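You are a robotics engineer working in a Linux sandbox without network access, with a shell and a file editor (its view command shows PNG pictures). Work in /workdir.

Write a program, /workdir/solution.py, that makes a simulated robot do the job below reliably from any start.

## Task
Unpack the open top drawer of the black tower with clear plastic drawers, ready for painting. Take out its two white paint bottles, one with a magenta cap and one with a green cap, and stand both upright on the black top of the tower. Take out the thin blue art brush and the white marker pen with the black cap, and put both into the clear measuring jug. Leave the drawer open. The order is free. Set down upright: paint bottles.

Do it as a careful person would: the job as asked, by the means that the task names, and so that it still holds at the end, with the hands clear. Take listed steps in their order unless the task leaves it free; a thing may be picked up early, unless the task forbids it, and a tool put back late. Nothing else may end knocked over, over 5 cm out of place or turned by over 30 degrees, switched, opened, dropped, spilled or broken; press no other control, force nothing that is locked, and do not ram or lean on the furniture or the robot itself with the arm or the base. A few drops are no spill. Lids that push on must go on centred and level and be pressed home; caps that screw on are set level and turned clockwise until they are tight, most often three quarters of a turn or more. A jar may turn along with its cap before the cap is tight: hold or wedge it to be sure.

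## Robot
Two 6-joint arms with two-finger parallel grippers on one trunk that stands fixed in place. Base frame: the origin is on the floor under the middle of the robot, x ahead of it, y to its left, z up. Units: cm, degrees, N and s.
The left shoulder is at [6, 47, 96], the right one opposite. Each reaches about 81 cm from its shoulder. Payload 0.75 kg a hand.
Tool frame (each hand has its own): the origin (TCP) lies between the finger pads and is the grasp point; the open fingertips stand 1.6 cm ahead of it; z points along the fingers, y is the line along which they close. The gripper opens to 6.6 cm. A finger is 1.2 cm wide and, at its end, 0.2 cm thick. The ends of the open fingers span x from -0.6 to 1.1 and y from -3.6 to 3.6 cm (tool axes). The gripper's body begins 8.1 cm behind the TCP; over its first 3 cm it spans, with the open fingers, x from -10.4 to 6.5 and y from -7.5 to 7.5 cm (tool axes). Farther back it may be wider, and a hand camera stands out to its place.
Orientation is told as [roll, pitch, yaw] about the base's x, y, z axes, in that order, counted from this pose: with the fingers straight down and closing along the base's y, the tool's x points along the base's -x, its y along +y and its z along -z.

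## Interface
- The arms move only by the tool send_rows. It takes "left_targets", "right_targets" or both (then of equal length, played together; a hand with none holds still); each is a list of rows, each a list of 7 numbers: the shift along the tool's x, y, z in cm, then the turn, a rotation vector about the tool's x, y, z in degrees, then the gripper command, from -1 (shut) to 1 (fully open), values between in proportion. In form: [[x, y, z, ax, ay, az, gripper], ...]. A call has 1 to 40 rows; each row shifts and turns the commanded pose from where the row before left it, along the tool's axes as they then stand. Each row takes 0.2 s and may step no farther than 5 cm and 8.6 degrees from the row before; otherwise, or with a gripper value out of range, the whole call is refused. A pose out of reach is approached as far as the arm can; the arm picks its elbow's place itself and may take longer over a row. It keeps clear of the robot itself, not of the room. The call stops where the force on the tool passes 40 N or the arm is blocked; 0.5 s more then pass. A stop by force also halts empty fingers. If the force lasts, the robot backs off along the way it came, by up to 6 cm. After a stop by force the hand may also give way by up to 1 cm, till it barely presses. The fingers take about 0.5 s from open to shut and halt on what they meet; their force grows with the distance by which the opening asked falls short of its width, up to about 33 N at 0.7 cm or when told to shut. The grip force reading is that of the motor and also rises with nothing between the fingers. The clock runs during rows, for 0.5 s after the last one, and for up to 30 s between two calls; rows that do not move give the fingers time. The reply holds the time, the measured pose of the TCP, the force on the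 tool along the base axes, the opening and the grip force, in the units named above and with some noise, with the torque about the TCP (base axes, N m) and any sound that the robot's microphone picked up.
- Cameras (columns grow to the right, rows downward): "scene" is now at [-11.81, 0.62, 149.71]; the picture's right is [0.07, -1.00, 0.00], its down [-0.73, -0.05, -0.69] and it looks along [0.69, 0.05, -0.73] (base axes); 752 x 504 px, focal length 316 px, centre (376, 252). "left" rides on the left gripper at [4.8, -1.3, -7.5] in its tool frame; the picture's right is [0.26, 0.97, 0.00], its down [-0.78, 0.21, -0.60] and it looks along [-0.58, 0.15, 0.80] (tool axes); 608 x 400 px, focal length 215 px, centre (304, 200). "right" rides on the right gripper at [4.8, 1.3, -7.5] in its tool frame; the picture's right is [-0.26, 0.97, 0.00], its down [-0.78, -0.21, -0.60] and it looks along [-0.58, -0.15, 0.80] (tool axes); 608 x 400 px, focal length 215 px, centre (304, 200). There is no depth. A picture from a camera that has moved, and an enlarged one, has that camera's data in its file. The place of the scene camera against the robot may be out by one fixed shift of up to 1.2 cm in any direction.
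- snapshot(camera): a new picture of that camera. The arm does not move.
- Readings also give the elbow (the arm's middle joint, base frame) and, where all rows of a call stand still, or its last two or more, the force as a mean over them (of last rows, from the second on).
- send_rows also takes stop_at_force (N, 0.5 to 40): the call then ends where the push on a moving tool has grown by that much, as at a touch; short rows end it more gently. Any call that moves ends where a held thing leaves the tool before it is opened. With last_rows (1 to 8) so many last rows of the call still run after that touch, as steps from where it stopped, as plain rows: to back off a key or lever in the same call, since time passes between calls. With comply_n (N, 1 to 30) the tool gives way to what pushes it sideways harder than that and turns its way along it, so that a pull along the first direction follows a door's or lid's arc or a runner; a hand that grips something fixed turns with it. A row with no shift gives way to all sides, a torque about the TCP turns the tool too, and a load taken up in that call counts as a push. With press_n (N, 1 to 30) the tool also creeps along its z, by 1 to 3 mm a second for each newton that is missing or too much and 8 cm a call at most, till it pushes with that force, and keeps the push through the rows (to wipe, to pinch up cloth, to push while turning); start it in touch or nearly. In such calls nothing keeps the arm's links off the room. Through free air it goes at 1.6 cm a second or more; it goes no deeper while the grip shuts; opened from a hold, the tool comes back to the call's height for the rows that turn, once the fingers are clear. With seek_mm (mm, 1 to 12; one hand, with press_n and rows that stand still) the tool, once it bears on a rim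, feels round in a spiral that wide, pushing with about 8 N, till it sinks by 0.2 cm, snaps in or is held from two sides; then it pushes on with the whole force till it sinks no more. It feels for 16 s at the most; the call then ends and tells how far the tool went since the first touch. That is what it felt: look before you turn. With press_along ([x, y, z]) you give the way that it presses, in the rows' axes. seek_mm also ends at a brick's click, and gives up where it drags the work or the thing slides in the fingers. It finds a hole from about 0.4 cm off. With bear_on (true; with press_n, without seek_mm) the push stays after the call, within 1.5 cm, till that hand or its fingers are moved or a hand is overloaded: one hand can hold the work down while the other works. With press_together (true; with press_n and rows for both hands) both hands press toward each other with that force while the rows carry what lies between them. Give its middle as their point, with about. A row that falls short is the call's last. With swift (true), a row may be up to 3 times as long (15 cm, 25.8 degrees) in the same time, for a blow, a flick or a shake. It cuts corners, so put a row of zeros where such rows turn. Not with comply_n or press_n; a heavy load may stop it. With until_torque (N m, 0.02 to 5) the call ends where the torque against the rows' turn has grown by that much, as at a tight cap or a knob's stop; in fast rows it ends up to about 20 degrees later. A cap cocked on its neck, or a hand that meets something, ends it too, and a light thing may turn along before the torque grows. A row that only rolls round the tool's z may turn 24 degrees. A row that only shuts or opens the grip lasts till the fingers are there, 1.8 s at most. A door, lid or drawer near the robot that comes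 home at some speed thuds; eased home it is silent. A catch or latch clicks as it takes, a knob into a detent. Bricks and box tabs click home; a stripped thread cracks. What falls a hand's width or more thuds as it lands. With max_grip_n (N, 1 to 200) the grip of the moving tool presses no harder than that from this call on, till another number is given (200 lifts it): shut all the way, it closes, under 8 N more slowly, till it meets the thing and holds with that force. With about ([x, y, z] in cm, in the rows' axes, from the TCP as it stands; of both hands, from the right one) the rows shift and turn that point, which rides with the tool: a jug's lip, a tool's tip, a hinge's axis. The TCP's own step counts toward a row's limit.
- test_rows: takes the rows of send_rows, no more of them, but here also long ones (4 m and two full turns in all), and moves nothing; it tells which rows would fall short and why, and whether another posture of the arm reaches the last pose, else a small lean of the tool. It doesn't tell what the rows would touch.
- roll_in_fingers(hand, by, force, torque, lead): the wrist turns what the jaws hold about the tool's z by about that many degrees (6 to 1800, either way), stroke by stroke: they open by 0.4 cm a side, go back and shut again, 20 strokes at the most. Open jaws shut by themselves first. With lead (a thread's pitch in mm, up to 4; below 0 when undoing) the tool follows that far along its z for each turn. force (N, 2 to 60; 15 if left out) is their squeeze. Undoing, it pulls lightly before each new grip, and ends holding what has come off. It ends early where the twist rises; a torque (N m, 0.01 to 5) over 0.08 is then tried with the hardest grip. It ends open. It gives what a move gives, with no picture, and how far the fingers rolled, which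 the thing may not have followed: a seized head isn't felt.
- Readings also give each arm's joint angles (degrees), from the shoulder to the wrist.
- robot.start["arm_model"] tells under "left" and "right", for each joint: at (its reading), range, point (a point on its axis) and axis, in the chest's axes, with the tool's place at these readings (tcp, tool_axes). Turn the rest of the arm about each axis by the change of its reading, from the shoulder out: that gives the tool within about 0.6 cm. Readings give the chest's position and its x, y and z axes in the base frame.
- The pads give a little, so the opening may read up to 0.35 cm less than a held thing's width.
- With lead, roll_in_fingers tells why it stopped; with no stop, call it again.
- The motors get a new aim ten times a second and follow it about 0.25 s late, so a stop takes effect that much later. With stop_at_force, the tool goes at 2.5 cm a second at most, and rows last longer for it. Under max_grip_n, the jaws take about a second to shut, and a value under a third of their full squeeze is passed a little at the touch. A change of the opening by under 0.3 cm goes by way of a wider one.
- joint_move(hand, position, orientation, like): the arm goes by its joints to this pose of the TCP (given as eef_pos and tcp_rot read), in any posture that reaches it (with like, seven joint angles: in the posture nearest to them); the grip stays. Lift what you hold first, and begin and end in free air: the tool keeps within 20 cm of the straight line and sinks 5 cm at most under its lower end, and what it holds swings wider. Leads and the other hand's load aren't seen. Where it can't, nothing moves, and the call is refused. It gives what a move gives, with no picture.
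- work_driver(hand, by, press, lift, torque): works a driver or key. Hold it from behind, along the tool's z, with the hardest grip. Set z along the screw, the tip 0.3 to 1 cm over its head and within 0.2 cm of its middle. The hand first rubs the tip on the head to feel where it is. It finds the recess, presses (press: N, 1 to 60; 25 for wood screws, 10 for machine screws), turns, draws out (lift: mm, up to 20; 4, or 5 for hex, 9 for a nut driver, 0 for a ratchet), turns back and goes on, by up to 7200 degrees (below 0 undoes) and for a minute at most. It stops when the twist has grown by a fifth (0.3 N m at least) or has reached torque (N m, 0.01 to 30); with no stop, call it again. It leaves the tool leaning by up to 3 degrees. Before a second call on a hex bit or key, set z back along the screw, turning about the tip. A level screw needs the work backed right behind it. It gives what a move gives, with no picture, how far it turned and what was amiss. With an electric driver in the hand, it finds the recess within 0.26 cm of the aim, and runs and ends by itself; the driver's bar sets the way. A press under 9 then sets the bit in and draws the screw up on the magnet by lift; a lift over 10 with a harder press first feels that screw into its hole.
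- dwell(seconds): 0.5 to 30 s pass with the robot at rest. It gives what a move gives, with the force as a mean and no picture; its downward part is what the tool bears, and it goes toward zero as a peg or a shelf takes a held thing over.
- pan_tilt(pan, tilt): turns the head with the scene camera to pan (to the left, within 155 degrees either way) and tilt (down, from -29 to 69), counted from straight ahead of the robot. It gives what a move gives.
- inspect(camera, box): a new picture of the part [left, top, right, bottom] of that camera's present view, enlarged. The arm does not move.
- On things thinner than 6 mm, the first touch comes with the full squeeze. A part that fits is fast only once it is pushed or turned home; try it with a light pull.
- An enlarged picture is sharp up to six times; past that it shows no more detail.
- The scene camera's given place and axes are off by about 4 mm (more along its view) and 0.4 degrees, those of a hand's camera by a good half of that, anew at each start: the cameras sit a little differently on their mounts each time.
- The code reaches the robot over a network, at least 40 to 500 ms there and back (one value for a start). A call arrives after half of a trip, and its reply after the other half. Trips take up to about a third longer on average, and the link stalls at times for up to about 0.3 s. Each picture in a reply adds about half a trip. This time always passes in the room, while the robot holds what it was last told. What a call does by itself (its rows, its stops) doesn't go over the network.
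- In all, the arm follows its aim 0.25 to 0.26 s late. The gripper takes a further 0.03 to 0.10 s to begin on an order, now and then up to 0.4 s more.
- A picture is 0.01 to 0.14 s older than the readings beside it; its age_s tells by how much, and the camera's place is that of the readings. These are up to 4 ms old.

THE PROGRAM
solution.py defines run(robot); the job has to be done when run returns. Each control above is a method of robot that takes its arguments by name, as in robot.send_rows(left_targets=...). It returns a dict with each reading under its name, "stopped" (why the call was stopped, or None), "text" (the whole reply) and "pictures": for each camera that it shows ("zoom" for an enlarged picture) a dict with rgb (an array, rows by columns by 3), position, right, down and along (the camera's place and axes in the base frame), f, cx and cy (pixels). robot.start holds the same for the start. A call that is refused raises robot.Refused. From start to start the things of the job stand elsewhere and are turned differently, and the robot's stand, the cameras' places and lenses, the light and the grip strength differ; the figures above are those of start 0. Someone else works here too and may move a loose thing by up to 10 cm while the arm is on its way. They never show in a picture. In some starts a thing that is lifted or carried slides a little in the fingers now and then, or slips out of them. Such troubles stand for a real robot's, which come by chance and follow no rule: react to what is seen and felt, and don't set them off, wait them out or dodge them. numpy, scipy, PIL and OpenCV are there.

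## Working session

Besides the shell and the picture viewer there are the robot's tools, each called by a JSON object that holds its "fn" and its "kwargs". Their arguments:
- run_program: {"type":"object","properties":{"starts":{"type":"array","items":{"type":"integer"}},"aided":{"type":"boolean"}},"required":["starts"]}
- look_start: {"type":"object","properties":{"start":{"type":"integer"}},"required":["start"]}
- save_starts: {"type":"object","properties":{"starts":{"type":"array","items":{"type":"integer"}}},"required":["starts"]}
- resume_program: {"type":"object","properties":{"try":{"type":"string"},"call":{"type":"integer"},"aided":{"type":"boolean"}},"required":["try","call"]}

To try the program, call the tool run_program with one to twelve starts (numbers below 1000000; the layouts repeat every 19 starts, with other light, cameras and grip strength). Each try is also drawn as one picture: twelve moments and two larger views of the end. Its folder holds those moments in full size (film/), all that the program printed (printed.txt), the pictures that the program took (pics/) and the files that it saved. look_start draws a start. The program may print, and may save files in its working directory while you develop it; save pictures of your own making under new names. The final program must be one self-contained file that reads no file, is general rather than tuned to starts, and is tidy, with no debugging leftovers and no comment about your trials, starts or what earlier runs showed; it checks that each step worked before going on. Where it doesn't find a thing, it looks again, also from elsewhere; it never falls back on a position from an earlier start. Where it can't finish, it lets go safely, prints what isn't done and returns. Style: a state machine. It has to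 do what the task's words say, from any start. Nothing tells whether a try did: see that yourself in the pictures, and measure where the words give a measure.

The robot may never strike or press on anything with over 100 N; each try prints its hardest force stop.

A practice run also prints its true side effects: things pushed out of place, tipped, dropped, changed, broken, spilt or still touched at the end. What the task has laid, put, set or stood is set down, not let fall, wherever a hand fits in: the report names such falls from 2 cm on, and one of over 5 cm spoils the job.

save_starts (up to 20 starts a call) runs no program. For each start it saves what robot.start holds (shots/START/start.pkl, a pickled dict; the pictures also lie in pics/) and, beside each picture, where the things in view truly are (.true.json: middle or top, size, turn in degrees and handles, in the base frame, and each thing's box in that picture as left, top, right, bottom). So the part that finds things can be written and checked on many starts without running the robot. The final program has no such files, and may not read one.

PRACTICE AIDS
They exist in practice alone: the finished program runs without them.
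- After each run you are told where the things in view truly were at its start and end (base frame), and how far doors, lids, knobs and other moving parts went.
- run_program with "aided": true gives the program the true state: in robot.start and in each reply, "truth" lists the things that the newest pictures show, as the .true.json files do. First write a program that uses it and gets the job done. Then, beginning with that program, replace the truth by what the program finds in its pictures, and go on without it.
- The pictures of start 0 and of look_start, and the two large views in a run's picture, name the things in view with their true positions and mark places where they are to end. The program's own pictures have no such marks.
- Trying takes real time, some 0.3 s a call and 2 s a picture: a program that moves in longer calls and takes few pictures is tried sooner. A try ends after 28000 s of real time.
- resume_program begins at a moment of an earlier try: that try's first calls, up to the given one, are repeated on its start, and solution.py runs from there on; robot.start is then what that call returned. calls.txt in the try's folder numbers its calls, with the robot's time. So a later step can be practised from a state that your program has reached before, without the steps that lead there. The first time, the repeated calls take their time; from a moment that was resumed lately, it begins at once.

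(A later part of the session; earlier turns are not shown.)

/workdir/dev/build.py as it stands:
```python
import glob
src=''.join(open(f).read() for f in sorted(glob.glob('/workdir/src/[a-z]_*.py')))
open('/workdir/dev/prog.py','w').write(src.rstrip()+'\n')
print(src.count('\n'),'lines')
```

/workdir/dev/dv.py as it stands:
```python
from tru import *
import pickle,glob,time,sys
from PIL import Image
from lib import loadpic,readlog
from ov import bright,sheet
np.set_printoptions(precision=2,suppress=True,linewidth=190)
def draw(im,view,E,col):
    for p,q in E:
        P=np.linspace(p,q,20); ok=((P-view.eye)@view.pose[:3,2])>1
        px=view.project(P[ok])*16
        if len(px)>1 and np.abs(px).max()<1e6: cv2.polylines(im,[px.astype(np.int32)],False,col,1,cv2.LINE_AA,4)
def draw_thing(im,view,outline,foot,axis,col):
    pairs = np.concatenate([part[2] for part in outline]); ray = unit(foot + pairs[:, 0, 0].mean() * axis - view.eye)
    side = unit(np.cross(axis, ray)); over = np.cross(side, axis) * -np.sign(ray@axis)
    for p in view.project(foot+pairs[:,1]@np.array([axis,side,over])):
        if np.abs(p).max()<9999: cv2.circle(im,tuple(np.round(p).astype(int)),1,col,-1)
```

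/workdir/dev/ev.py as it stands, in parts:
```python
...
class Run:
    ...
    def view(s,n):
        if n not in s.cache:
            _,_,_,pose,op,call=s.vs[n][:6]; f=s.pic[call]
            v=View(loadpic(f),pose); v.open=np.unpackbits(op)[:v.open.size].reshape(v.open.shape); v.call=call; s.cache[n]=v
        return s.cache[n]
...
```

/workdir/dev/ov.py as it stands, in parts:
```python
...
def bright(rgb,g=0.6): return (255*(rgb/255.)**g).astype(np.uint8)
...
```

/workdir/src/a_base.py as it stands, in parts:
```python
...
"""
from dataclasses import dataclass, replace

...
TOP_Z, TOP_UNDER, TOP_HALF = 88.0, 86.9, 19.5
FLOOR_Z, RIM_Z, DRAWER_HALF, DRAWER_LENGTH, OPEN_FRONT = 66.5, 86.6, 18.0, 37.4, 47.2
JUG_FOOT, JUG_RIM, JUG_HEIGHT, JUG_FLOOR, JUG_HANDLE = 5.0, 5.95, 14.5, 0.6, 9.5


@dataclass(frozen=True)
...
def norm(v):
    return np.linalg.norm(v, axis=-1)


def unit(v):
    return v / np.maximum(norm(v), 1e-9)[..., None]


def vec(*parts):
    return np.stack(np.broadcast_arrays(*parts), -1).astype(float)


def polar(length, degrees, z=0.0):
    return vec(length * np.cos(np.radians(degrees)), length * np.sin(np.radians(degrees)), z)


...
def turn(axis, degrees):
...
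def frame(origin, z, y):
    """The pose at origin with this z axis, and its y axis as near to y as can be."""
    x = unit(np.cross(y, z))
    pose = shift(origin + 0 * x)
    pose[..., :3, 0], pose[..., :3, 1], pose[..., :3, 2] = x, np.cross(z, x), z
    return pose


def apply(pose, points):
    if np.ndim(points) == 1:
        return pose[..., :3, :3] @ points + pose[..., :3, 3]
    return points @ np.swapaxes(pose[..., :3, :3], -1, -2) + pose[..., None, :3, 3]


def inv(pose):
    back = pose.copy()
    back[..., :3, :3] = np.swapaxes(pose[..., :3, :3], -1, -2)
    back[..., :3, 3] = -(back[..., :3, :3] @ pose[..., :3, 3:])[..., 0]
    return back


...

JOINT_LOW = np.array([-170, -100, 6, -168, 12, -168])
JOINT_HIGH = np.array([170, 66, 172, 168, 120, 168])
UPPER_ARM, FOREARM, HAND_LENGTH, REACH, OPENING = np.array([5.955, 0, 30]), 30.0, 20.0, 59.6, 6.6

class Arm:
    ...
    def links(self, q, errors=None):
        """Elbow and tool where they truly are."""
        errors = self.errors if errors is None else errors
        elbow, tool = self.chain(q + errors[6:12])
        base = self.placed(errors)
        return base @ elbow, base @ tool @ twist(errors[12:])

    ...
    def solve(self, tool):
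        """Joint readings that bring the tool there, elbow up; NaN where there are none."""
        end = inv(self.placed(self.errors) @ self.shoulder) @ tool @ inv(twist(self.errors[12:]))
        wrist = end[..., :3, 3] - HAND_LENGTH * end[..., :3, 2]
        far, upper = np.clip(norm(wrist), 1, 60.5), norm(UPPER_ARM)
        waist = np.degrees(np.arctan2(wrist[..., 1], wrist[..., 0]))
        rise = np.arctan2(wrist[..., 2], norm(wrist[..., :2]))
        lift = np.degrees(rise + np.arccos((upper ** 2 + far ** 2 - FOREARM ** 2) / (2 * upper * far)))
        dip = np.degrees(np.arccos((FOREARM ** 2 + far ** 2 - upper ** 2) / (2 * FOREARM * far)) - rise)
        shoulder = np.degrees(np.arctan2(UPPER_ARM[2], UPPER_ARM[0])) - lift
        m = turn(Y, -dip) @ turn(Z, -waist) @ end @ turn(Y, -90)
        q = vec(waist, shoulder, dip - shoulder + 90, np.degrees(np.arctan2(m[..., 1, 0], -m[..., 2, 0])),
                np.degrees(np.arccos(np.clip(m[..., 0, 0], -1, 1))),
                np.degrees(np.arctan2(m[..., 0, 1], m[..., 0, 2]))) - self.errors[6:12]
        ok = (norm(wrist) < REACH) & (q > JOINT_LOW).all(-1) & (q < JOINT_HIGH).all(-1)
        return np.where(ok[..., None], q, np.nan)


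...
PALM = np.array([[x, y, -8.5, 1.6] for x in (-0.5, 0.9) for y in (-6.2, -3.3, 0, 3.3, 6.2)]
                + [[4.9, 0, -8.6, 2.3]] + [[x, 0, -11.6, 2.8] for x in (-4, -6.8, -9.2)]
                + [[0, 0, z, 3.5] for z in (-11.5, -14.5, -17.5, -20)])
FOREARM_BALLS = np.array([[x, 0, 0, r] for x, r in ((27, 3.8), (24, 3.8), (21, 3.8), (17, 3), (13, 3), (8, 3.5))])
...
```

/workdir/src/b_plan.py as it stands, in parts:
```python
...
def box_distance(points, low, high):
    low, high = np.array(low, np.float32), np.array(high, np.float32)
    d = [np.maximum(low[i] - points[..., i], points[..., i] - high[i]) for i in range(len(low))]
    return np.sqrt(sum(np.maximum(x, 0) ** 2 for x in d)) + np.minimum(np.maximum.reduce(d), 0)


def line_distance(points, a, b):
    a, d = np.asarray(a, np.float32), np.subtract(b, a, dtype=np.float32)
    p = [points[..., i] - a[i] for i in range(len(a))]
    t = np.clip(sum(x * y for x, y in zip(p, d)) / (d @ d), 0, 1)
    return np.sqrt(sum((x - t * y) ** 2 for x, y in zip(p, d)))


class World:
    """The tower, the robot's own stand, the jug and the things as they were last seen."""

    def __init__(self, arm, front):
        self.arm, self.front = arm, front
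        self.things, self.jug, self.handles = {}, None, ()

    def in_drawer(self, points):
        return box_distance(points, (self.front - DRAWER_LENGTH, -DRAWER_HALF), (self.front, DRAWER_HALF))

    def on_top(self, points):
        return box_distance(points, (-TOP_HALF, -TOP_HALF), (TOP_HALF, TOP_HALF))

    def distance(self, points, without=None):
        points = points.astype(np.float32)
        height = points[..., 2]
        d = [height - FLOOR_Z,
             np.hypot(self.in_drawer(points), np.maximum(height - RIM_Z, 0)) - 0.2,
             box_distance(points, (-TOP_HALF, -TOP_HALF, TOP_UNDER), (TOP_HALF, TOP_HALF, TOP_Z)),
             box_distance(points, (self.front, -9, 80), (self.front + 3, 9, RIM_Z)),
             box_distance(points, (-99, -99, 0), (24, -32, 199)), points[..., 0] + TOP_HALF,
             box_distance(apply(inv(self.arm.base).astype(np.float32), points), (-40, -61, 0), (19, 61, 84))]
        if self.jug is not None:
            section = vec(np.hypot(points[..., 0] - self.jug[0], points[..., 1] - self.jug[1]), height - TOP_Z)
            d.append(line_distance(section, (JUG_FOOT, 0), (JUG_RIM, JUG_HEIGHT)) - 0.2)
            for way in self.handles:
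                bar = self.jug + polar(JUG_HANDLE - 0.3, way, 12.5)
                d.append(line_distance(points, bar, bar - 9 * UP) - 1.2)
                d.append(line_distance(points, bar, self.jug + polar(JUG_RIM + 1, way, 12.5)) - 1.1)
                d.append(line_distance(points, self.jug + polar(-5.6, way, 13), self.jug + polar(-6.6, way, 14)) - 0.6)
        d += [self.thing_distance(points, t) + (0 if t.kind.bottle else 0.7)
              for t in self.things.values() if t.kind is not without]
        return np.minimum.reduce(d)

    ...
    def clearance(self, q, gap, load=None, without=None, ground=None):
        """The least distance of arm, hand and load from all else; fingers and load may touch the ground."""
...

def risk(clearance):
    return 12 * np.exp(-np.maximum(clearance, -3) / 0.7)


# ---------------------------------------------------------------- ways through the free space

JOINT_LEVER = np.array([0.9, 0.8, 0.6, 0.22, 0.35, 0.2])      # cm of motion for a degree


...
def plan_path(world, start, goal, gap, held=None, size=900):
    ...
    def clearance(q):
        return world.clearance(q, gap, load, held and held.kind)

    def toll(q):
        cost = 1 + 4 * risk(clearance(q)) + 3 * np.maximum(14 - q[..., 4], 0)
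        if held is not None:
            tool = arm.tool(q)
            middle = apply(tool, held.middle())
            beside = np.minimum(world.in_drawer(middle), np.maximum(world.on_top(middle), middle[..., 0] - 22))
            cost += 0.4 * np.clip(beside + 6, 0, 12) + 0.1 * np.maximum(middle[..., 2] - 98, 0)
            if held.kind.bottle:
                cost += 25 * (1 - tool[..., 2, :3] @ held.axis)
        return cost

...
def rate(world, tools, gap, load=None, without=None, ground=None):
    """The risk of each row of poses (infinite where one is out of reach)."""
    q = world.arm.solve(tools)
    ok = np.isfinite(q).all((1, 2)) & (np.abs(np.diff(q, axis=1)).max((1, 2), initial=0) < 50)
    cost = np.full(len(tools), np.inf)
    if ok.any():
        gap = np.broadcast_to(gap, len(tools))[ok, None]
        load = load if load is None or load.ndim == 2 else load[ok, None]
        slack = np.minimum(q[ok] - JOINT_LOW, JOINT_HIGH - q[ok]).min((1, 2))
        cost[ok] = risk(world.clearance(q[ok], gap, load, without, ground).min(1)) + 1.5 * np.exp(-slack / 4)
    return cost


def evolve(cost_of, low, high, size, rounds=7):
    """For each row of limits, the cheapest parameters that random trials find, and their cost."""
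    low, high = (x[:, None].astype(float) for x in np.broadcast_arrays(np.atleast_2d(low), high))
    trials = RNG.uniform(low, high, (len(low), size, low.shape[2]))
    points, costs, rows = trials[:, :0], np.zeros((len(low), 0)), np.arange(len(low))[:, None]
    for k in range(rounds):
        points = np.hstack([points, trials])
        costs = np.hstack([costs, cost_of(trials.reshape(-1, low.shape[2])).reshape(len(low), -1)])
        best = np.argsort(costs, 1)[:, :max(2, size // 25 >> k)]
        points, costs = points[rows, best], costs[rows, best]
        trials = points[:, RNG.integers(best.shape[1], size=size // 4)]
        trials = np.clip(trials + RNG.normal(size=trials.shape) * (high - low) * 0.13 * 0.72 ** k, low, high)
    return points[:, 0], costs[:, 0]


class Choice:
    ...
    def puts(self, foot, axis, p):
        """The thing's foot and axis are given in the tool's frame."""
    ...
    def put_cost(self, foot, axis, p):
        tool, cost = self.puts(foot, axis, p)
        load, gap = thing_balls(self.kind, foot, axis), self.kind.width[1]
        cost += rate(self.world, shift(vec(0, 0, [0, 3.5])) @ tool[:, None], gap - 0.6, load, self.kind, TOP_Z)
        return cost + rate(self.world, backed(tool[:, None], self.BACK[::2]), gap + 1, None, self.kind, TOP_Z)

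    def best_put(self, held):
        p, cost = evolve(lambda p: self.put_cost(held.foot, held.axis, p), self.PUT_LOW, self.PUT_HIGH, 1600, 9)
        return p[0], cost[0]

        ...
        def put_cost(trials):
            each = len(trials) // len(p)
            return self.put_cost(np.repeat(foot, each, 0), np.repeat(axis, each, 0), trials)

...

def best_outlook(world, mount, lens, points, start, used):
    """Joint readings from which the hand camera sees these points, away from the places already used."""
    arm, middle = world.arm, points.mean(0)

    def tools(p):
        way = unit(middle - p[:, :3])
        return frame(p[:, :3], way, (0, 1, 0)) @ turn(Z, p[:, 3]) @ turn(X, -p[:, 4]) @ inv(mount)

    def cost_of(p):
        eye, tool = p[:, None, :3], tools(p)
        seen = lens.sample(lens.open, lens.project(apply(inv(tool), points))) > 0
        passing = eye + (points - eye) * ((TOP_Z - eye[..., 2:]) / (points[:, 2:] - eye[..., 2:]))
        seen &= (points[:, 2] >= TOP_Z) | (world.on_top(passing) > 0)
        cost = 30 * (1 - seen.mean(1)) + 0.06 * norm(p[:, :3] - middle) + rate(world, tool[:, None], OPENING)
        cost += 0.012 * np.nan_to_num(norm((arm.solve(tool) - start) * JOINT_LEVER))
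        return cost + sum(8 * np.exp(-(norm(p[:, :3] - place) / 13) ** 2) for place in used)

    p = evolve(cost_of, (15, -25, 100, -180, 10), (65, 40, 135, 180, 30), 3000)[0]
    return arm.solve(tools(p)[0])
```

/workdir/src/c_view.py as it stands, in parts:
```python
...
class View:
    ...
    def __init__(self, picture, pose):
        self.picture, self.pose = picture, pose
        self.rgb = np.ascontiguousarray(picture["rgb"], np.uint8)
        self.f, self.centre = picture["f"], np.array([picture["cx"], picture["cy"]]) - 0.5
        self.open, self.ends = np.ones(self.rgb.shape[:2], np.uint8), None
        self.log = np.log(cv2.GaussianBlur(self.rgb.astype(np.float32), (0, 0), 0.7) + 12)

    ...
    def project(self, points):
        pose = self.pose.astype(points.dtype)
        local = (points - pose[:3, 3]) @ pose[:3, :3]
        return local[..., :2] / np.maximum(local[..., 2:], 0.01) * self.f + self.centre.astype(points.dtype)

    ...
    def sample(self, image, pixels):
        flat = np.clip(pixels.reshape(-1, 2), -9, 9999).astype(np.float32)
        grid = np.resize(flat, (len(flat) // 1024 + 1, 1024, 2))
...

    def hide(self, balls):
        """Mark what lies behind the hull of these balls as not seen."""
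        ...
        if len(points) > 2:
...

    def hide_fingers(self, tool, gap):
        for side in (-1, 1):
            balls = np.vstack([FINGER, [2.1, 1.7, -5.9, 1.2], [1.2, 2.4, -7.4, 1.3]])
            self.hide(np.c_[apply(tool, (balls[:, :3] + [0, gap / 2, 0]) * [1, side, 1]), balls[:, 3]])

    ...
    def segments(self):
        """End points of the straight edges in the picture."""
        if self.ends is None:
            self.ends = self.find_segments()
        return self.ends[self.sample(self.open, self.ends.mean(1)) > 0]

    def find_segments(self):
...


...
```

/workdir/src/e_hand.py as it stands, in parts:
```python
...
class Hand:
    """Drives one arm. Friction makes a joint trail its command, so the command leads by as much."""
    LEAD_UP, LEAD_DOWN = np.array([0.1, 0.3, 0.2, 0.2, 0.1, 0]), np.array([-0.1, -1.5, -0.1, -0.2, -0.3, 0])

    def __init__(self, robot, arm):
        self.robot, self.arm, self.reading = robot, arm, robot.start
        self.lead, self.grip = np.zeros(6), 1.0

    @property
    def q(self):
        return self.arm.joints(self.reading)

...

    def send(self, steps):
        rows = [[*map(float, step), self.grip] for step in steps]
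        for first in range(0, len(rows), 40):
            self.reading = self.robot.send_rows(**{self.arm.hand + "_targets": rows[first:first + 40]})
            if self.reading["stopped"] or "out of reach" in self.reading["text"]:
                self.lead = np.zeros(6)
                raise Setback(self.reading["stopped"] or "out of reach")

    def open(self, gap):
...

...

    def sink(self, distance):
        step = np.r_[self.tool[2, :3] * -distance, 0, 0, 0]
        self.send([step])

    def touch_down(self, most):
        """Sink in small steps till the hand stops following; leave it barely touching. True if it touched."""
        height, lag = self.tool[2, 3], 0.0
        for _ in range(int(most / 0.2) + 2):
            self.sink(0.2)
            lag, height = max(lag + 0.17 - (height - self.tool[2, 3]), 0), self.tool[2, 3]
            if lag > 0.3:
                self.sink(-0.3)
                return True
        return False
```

```bash
cd /workdir/dev; python3 - <<'EOF'
from ev import *
R=Run('009_start4')
for c in (0,28,111,114,194,205):
    print(c)
    for n,_,_,r in R.log:
        if n==c:
            for t in r.get('truth') or []:
                if any(x in t['name'] for x in ('brush','marker','lid','magenta')): print('   ',t)
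print([ (n,k) for n,k,_,r in R.log if 'truth' not in r][:10])
EOF
grep -n "find_held" ../runs/009_start4/trace.txt | cut -c1-140 | tail -3
```

```text
0
    {'name': 'magenta paint bottle', 'centre': [24.7, 18.5, 73.9], 'size': [5.2, 5.2, 14.8], 'yaw': 21.0, 'tilt': 0, 'foot_top_z': [66.5, 81.3]}
    {'name': 'art brush', 'centre': [47.3, 12.0, 67.0], 'size': [22.5, 0.9, 1.0], 'yaw': 122.0, 'tilt': 0, 'foot_top_z': [66.5, 67.5]}
    {'name': 'marker pen', 'centre': [34.7, 20.5, 67.5], 'size': [1.8, 1.8, 11.9], 'yaw': 135.0, 'tilt': 90, 'foot_top_z': [66.5, 68.4]}
    {'name': 'lid', 'centre': [24.7, 18.5, 80.8], 'size': [3.1, 3.1, 1.8], 'yaw': 21.0, 'tilt': 0, 'foot_top_z': [79.9, 81.7]}
28
    {'name': 'magenta paint bottle', 'centre': [40.3, 7.2, 94.7], 'size': [5.2, 5.2, 14.8], 'yaw': 108.0, 'tilt': 15, 'foot_top_z': [86.8, 102.7]}
    {'name': 'art brush', 'centre': [47.3, 12.0, 67.0], 'size': [22.5, 0.9, 1.0], 'yaw': 122.0, 'tilt': 0, 'foot_top_z': [66.5, 67.5]}
    {'name': 'marker pen', 'centre': [34.7, 20.5, 67.5], 'size': [1.8, 1.8, 11.9], 'yaw': 135.0, 'tilt': 90, 'foot_top_z': [66.5, 68.4]}
    {'name': 'lid', 'centre': [40.6, 5.5, 101.4], 'size': [3.1, 3.1, 1.8], 'yaw': 108.0, 'tilt': 15, 'foot_top_z': [100.0, 102.7]}
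    {'name': 'lid', 'centre': [57.6, 22.3, 80.8], 'size': [3.1, 3.1, 1.8], 'yaw': 57.0, 'tilt': 0, 'foot_top_z': [79.9, 81.7]}
    {'name': 'marker cap', 'centre': [31.2, 16.8, 67.5], 'size': [2.2, 1.8, 4.0], 'yaw': 135.0, 'tilt': 90, 'foot_top_z': [66.5, 68.4]}
111
    {'name': 'magenta paint bottle', 'centre': [52.8, -2.6, 95.4], 'size': [5.2, 5.2, 14.8], 'yaw': 175.0, 'tilt': 0, 'foot_top_z': [88.0, 102.8]}
    {'name': 'art brush', 'centre': [47.2, 12.0, 67.0], 'size': [22.5, 0.9, 1.0], 'yaw': 122.0, 'tilt': 0, 'foot_top_z': [66.5, 67.5]}
    {'name': 'marker pen', 'centre': [47.2, 14.2, 96.8], 'size': [1.8, 1.8, 11.9], 'yaw': 98.0, 'tilt': 125, 'foot_top_z': [92.4, 101.2]}
    {'name': 'marker cap', 'centre': [43.3, 12.6, 93.9], 'size': [2.2, 1.8, 4.0], 'yaw': 98.0, 'tilt': 125, 'foot_top_z': [91.7, 96.0]}
    {'name': 'lid', 'centre': [45.9, -2.3, 102.2], 'size': [3.1, 3.1, 1.8], 'yaw': 69.0, 'tilt': 0, 'foot_top_z': [101.3, 103.1]}
    {'name': 'lid', 'centre': [52.8, -2.6, 102.2], 'size': [3.1, 3.1, 1.8], 'yaw': 175.0, 'tilt': 0, 'foot_top_z': [101.3, 103.1]}
114
    {'name': 'magenta paint bottle', 'centre': [52.8, -2.6, 95.4], 'size': [5.2, 5.2, 14.8], 'yaw': 175.0, 'tilt': 0, 'foot_top_z': [88.0, 102.8]}
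    {'name': 'art brush', 'centre': [47.2, 12.0, 67.0], 'size': [22.5, 0.9, 1.0], 'yaw': 122.0, 'tilt': 0, 'foot_top_z': [66.5, 67.5]}
    {'name': 'marker pen', 'centre': [65.9, 12.6, 101.3], 'size': [1.8, 1.8, 11.9], 'yaw': 70.0, 'tilt': 166, 'foot_top_z': [95.2, 107.4]}
    {'name': 'marker cap', 'centre': [64.6, 12.3, 96.4], 'size': [2.2, 1.8, 4.0], 'yaw': 70.0, 'tilt': 166, 'foot_top_z': [94.1, 98.6]}
    {'name': 'lid', 'centre': [52.8, -2.6, 102.2], 'size': [3.1, 3.1, 1.8], 'yaw': 175.0, 'tilt': 0, 'foot_top_z': [101.3, 103.1]}
    {'name': 'lid', 'centre': [45.9, -2.3, 102.2], 'size': [3.1, 3.1, 1.8], 'yaw': 69.0, 'tilt': 0, 'foot_top_z': [101.3, 103.1]}
194
    {'name': 'magenta paint bottle', 'centre': [52.8, -2.6, 95.4], 'size': [5.2, 5.2, 14.8], 'yaw': 175.0, 'tilt': 0, 'foot_top_z': [88.0, 102.8]}
    {'name': 'art brush', 'centre': [63.5, 14.2, 103.7], 'size': [22.5, 0.9, 1.0], 'yaw': -7.0, 'tilt': 77, 'foot_top_z': [92.6, 114.7]}
    {'name': 'marker pen', 'centre': [66.0, 12.6, 95.5], 'size': [1.8, 1.8, 11.9], 'yaw': 62.0, 'tilt': 167, 'foot_top_z': [89.5, 101.5]}
    {'name': 'marker cap', 'centre': [65.0, 13.0, 90.6], 'size': [2.2, 1.8, 4.0], 'yaw': 62.0, 'tilt': 167, 'foot_top_z': [88.4, 92.7]}
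    {'name': 'lid', 'centre': [52.8, -2.6, 102.2], 'size': [3.1, 3.1, 1.8], 'yaw': 175.0, 'tilt': 0, 'foot_top_z': [101.3, 103.1]}
    {'name': 'lid', 'centre': [45.9, -2.3, 102.2], 'size': [3.1, 3.1, 1.8], 'yaw': 69.0, 'tilt': 0, 'foot_top_z': [101.3, 103.1]}
205
    {'name': 'magenta paint bottle', 'centre': [52.8, -2.6, 95.4], 'size': [5.2, 5.2, 14.8], 'yaw': 175.0, 'tilt': 0, 'foot_top_z': [88.0, 102.8]}
    {'name': 'art brush', 'centre': [65.0, 14.5, 97.8], 'size': [22.5, 0.9, 1.0], 'yaw': -6.0, 'tilt': 54, 'foot_top_z': [88.4, 107.2]}
    {'name': 'marker pen', 'centre': [65.9, 12.4, 95.5], 'size': [1.8, 1.8, 11.9], 'yaw': 62.0, 'tilt': 167, 'foot_top_z': [89.5, 101.5]}
    {'name': 'marker cap', 'centre': [64.9, 13.0, 90.5], 'size': [2.2, 1.8, 4.0], 'yaw': 62.0, 'tilt': 167, 'foot_top_z': [88.4, 92.7]}
    {'name': 'lid', 'centre': [45.9, -2.3, 102.2], 'size': [3.1, 3.1, 1.8], 'yaw': 69.0, 'tilt': 0, 'foot_top_z': [101.3, 103.1]}
    {'name': 'lid', 'centre': [52.8, -2.6, 102.2], 'size': [3.1, 3.1, 1.8], 'yaw': 175.0, 'tilt': 0, 'foot_top_z': [101.3, 103.1]}
[]
268:[163]    find_held marker  [39, 40] 0.71 [ 11.75 -10.62 108.23] [ 0.01  0.08 -1.  ]
306:[190]    find_held art bru [44, 45] 0.88 [26.65 -5.4  87.17] [-0.24  0.4   0.89]
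316:[194]    find_held art bru [46, 47] 0.71 [14.79 -8.94 92.81] [-0.15 -0.11  0.98]
```

```bash
cd /workdir; cp -r src src_v1; python3 - <<'EOF'
import re
def sub(f,a,b,n=1):
    s=open('src/'+f).read(); assert a in s,(f,a); open('src/'+f,'w').write(s.replace(a,b) if n==0 else s.replace(a,b,n))
# base
sub('a_base.py','from dataclasses import','from copy import copy\nfrom dataclasses import')
sub('a_base.py','JUG_HANDLE = 5.0, 5.95, 14.5, 0.6, 9.5\n','JUG_HANDLE = 5.0, 5.95, 14.5, 0.6, 9.5\nCUP_FOOT, CUP_RIM, CUP_HEIGHT = 3.0, 4.05, 7.2\n')
sub('a_base.py','np.array([-170, -100, 6, -168, 12, -168])','np.array([-170, -100, 28, -168, 12, -168])')
sub('a_base.py','HAND_LENGTH, REACH, OPENING = np.array([5.955, 0, 30]), 30.0, 20.0, 59.6, 6.6','HAND_LENGTH, OPENING = np.array([5.955, 0, 30]), 30.0, 20.0, 6.6')
sub('a_base.py','ok = (norm(wrist) < REACH) & (q > JOINT_LOW)','ok = (q > JOINT_LOW)')
# plan
sub('b_plan.py',"self.things, self.jug, self.handles = {}, None, ()","self.things, self.cups, self.jug, self.handles = {}, [], None, ()")
sub('b_plan.py',"the jug and the things as","the cups, the jug and the things as")
sub('b_plan.py',"""        if self.jug is not None:
            section = vec(np.hypot(points[..., 0] - self.jug[0], points[..., 1] - self.jug[1]), height - TOP_Z)
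            d.append(line_distance(section, (JUG_FOOT, 0)""","""
        def section(foot):
            return vec(np.hypot(points[..., 0] - foot[0], points[..., 1] - foot[1]), height - TOP_Z)

        d += [box_distance(section(cup), (-9, 0), (CUP_RIM, CUP_HEIGHT)) - 1 for cup in self.cups]
        if self.jug is not None:
            d.append(line_distance(section(self.jug), (JUG_FOOT, 0)""")
sub('b_plan.py',"""def risk(clearance):
    return 12 * np.exp(-np.maximum(clearance, -3) / 0.7)
""","""def risk(clearance):
    return 12 * np.exp(-np.maximum(clearance, -3) / 0.7)


def strain(q):
    \"\"\"The cost of a nearly straight elbow, where the joints' friction reads as a large force.\"\"\"
    return 3 * np.exp((44 - q[..., 2]) / 9)
""")
sub('b_plan.py',"cost = 1 + 4 * risk(clearance(q)) + 3","cost = 1 + 4 * risk(clearance(q)) + strain(q) + 3")
sub('b_plan.py',"""        cost[ok] = risk(world.clearance(q[ok], gap, load, without, ground).min(1)) + 1.5 * np.exp(-slack / 4)""",
"""        room = world.clearance(q[ok], gap, load, without, ground).min(1)
        cost[ok] = risk(room) + strain(q[ok]).mean(1) + 1.5 * np.exp(-slack / 4)""")
sub('b_plan.py',"""    def best_put(self, held):
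        p, cost = evolve(lambda p: self.put_cost(held.foot, held.axis, p), self.PUT_LOW, self.PUT_HIGH, 1600, 9)
""","""    def best_put(self, held, start):
        def cost_of(p):
            return self.put_cost(held.foot, held.axis, p) + effort(self.world, self.puts(held.foot, held.axis, p)[0], start)

        p, cost = evolve(cost_of, self.PUT_LOW, self.PUT_HIGH, 1600, 9)
""")
sub('b_plan.py',"def evolve(","""def effort(world, tools, start):
    return 0.012 * np.nan_to_num(norm((world.arm.solve(tools) - start) * JOINT_LEVER))


def evolve(""")
s=open('src/b_plan.py').read(); i=s.index('def best_outlook')
open('src/b_plan.py','w').write(s[:i]+'''def best_outlook(world, lens, scene, points, start, used):
    """Joint readings from which both cameras see these points, away from the places already used."""
    arm, middle = world.arm, points.mean(0)

    def tools(p):
        return frame(p[:, :3], unit(middle - p[:, :3]), (0, 1, 0)) @ turn(Z, p[:, 3]) @ turn(X, -p[:, 4]) @ inv(lens.pose)

    def cost_of(p):
        eye, tool = p[:, None, :3], tools(p)
        seen = lens.sample(lens.open, lens.project(apply(inv(tool), points))) > 0
        passing = eye + (points - eye) * ((TOP_Z - eye[..., 2:]) / (points[:, 2:] - eye[..., 2:]))
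        seen &= (points[:, 2] >= TOP_Z) | (world.on_top(passing) > 0)
        elbow = arm.links(np.nan_to_num(arm.solve(tool)))[0]
        balls = np.hstack([apply(elbow, FOREARM_BALLS[:, :3]), apply(tool, PALM[::2, :3])]) - scene.eye
        covered = (unit(balls) @ unit(points - scene.eye).T > np.cos(6 / norm(balls))[..., None]).any(1)
        cost = 30 * (1 - seen.mean(1)) + 30 * covered.mean(1) + 0.06 * norm(p[:, :3] - middle)
        cost += rate(world, tool[:, None], OPENING) + effort(world, tool, start)
        return cost + sum(8 * np.exp(-(norm(p[:, :3] - place) / 13) ** 2) for place in used)

    p = evolve(cost_of, (15, -25, 100, -180, 10), (65, 40, 140, 180, 30), 3000)[0]
    return arm.solve(tools(p)[0])


''')
# view
sub('c_view.py',"self.open, self.ends = np.ones(self.rgb.shape[:2], np.uint8), None","self.open, self.ends = np.ones(self.rgb.shape[:2], np.uint8), self.find_segments()")
sub('c_view.py',"""        if self.ends is None:
            self.ends = self.find_segments()
""","")
sub('c_view.py',"    def hide_fingers(","""    def without(self, hulls):
        other = copy(self)
        other.open = self.open.copy()
        for balls in hulls:
            other.hide(balls)
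        return other

    def hide_fingers(""")
# hand
sub('e_hand.py',"np.array([0.1, 0.3, 0.2, 0.2, 0.1, 0]), np.array([-0.1, -1.5, -0.1, -0.2, -0.3, 0])","np.array([0.1, 0.4, 0.4, 0.1, 0.05, 0]), np.array([-0.1, -1.6, -0.2, -0.1, -0.3, 0])")
sub('e_hand.py',"def send(self, steps):","def send(self, steps, **options):")
sub('e_hand.py','rows[first:first + 40]})','rows[first:first + 40]}, **options)')
s=open('src/e_hand.py').read(); i=s.index('    def sink')
open('src/e_hand.py','w').write(s[:i]+'''    def touch_down(self, most):
        """Creep straight down till the hand bears lightly on something. True if it does within that distance."""
        start, self.lead = self.tool[2, 3], np.zeros(6)
        for rows in (8, 5, 5, 5, 5):
            height = self.tool[2, 3]
            self.send(np.zeros((rows, 6)), press_n=2, press_along=[float(x) for x in -self.tool[2, :3]])
            if height - self.tool[2, 3] < 0.25 or start - self.tool[2, 3] > most:
                break
        return height - self.tool[2, 3] < 0.25


''')
EOF
cat > /workdir/dev/t_cup.py <<'EOF'
from ev import *
R=Run('009_start4'); v=R.view(0); im=bright(v.rgb,.8)
for c in ((-8.7,1.06,88),(-8.7,-9.97,88)):
    for r,z in ((CUP_FOOT,0),(CUP_RIM,CUP_HEIGHT)):
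        for p in v.project(np.array(c)+polar(r,np.arange(0,360,20),z)): cv2.circle(im,tuple(np.round(p).astype(int)),1,(255,0,0),-1)
p=v.project(np.array([-8.7,-4.5,91.])).astype(int); Image.fromarray(cv2.resize(im[p[1]-70:p[1]+70,p[0]-100:p[0]+100],None,fx=4,fy=4,interpolation=cv2.INTER_CUBIC)).save('../v/a.png')
EOF
cd dev; python3 build.py; python3 t_cup.py
```

```text
1347 linesTraceback (most recent call last):
  File "/workdir/dev/t_cup.py", line 6, in <module>
    p=v.project(np.array([-8.7,-4.5,91.])).astype(int); Image.fromarray(cv2.resize(im[p[1]-70:p[1]+70,p[0]-100:p[0]+100],None,fx=4,fy=4,interpolation=cv2.INTER_CUBIC)).save('../v/a.png')
                                                                        ~~~~~~~~~~^^^^^^^^^^^^^^^^^^^^^^^^^^^^^^^^^^^^^^^^^^^^^^^^^^^^^^^^^^^^^^^^^^^^^^^^^^^^^^^^^^^^
cv2.error: OpenCV(4.12.0) /io/opencv/modules/imgproc/src/resize.cpp:4208: error: (-215:Assertion failed) !ssize.empty() in function 'resize'
```

View /workdir/v/a.png

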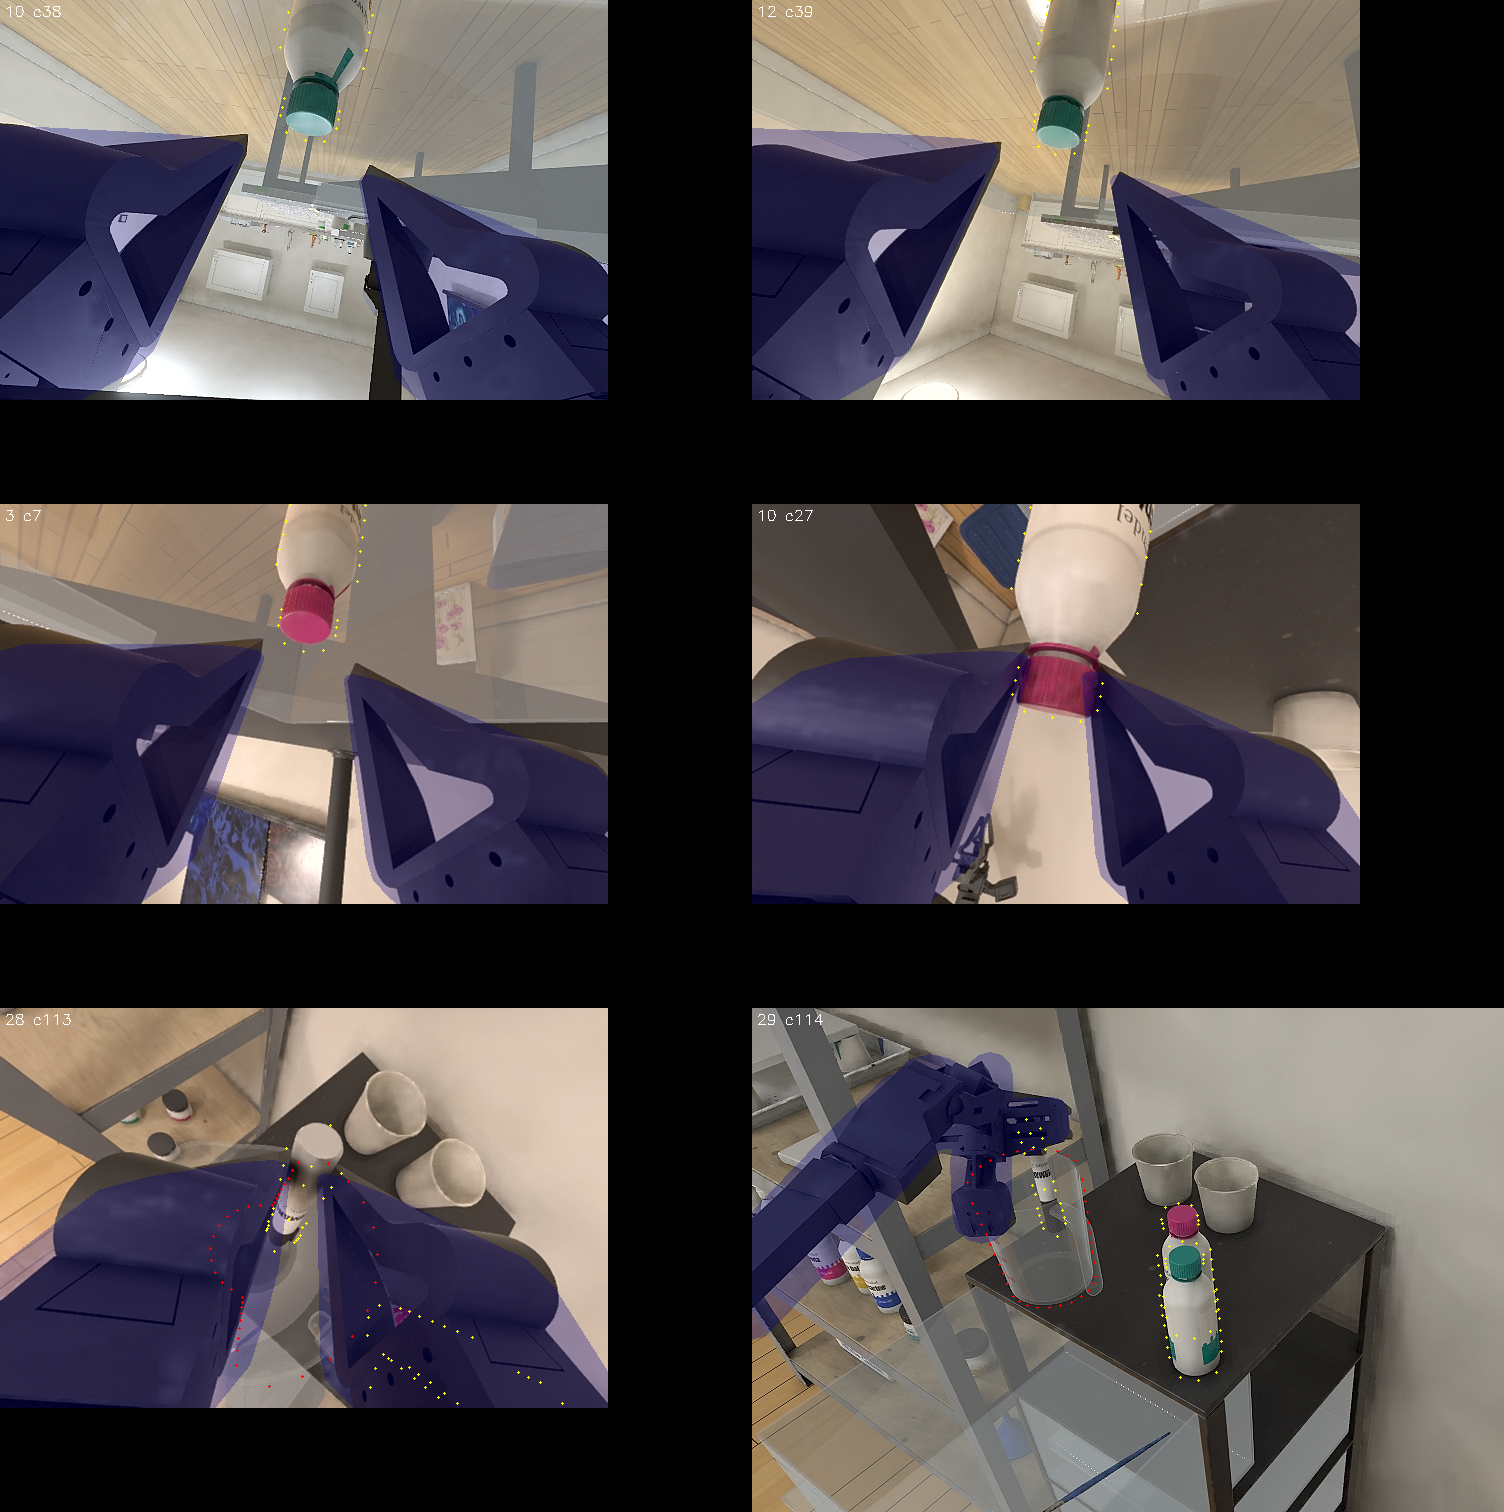

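```bash
cd /workdir/dev; sed -i 's/R.view(0)/R.view(29)/' t_cup.py; python3 t_cup.py && echo ok
```

```text
ok
```

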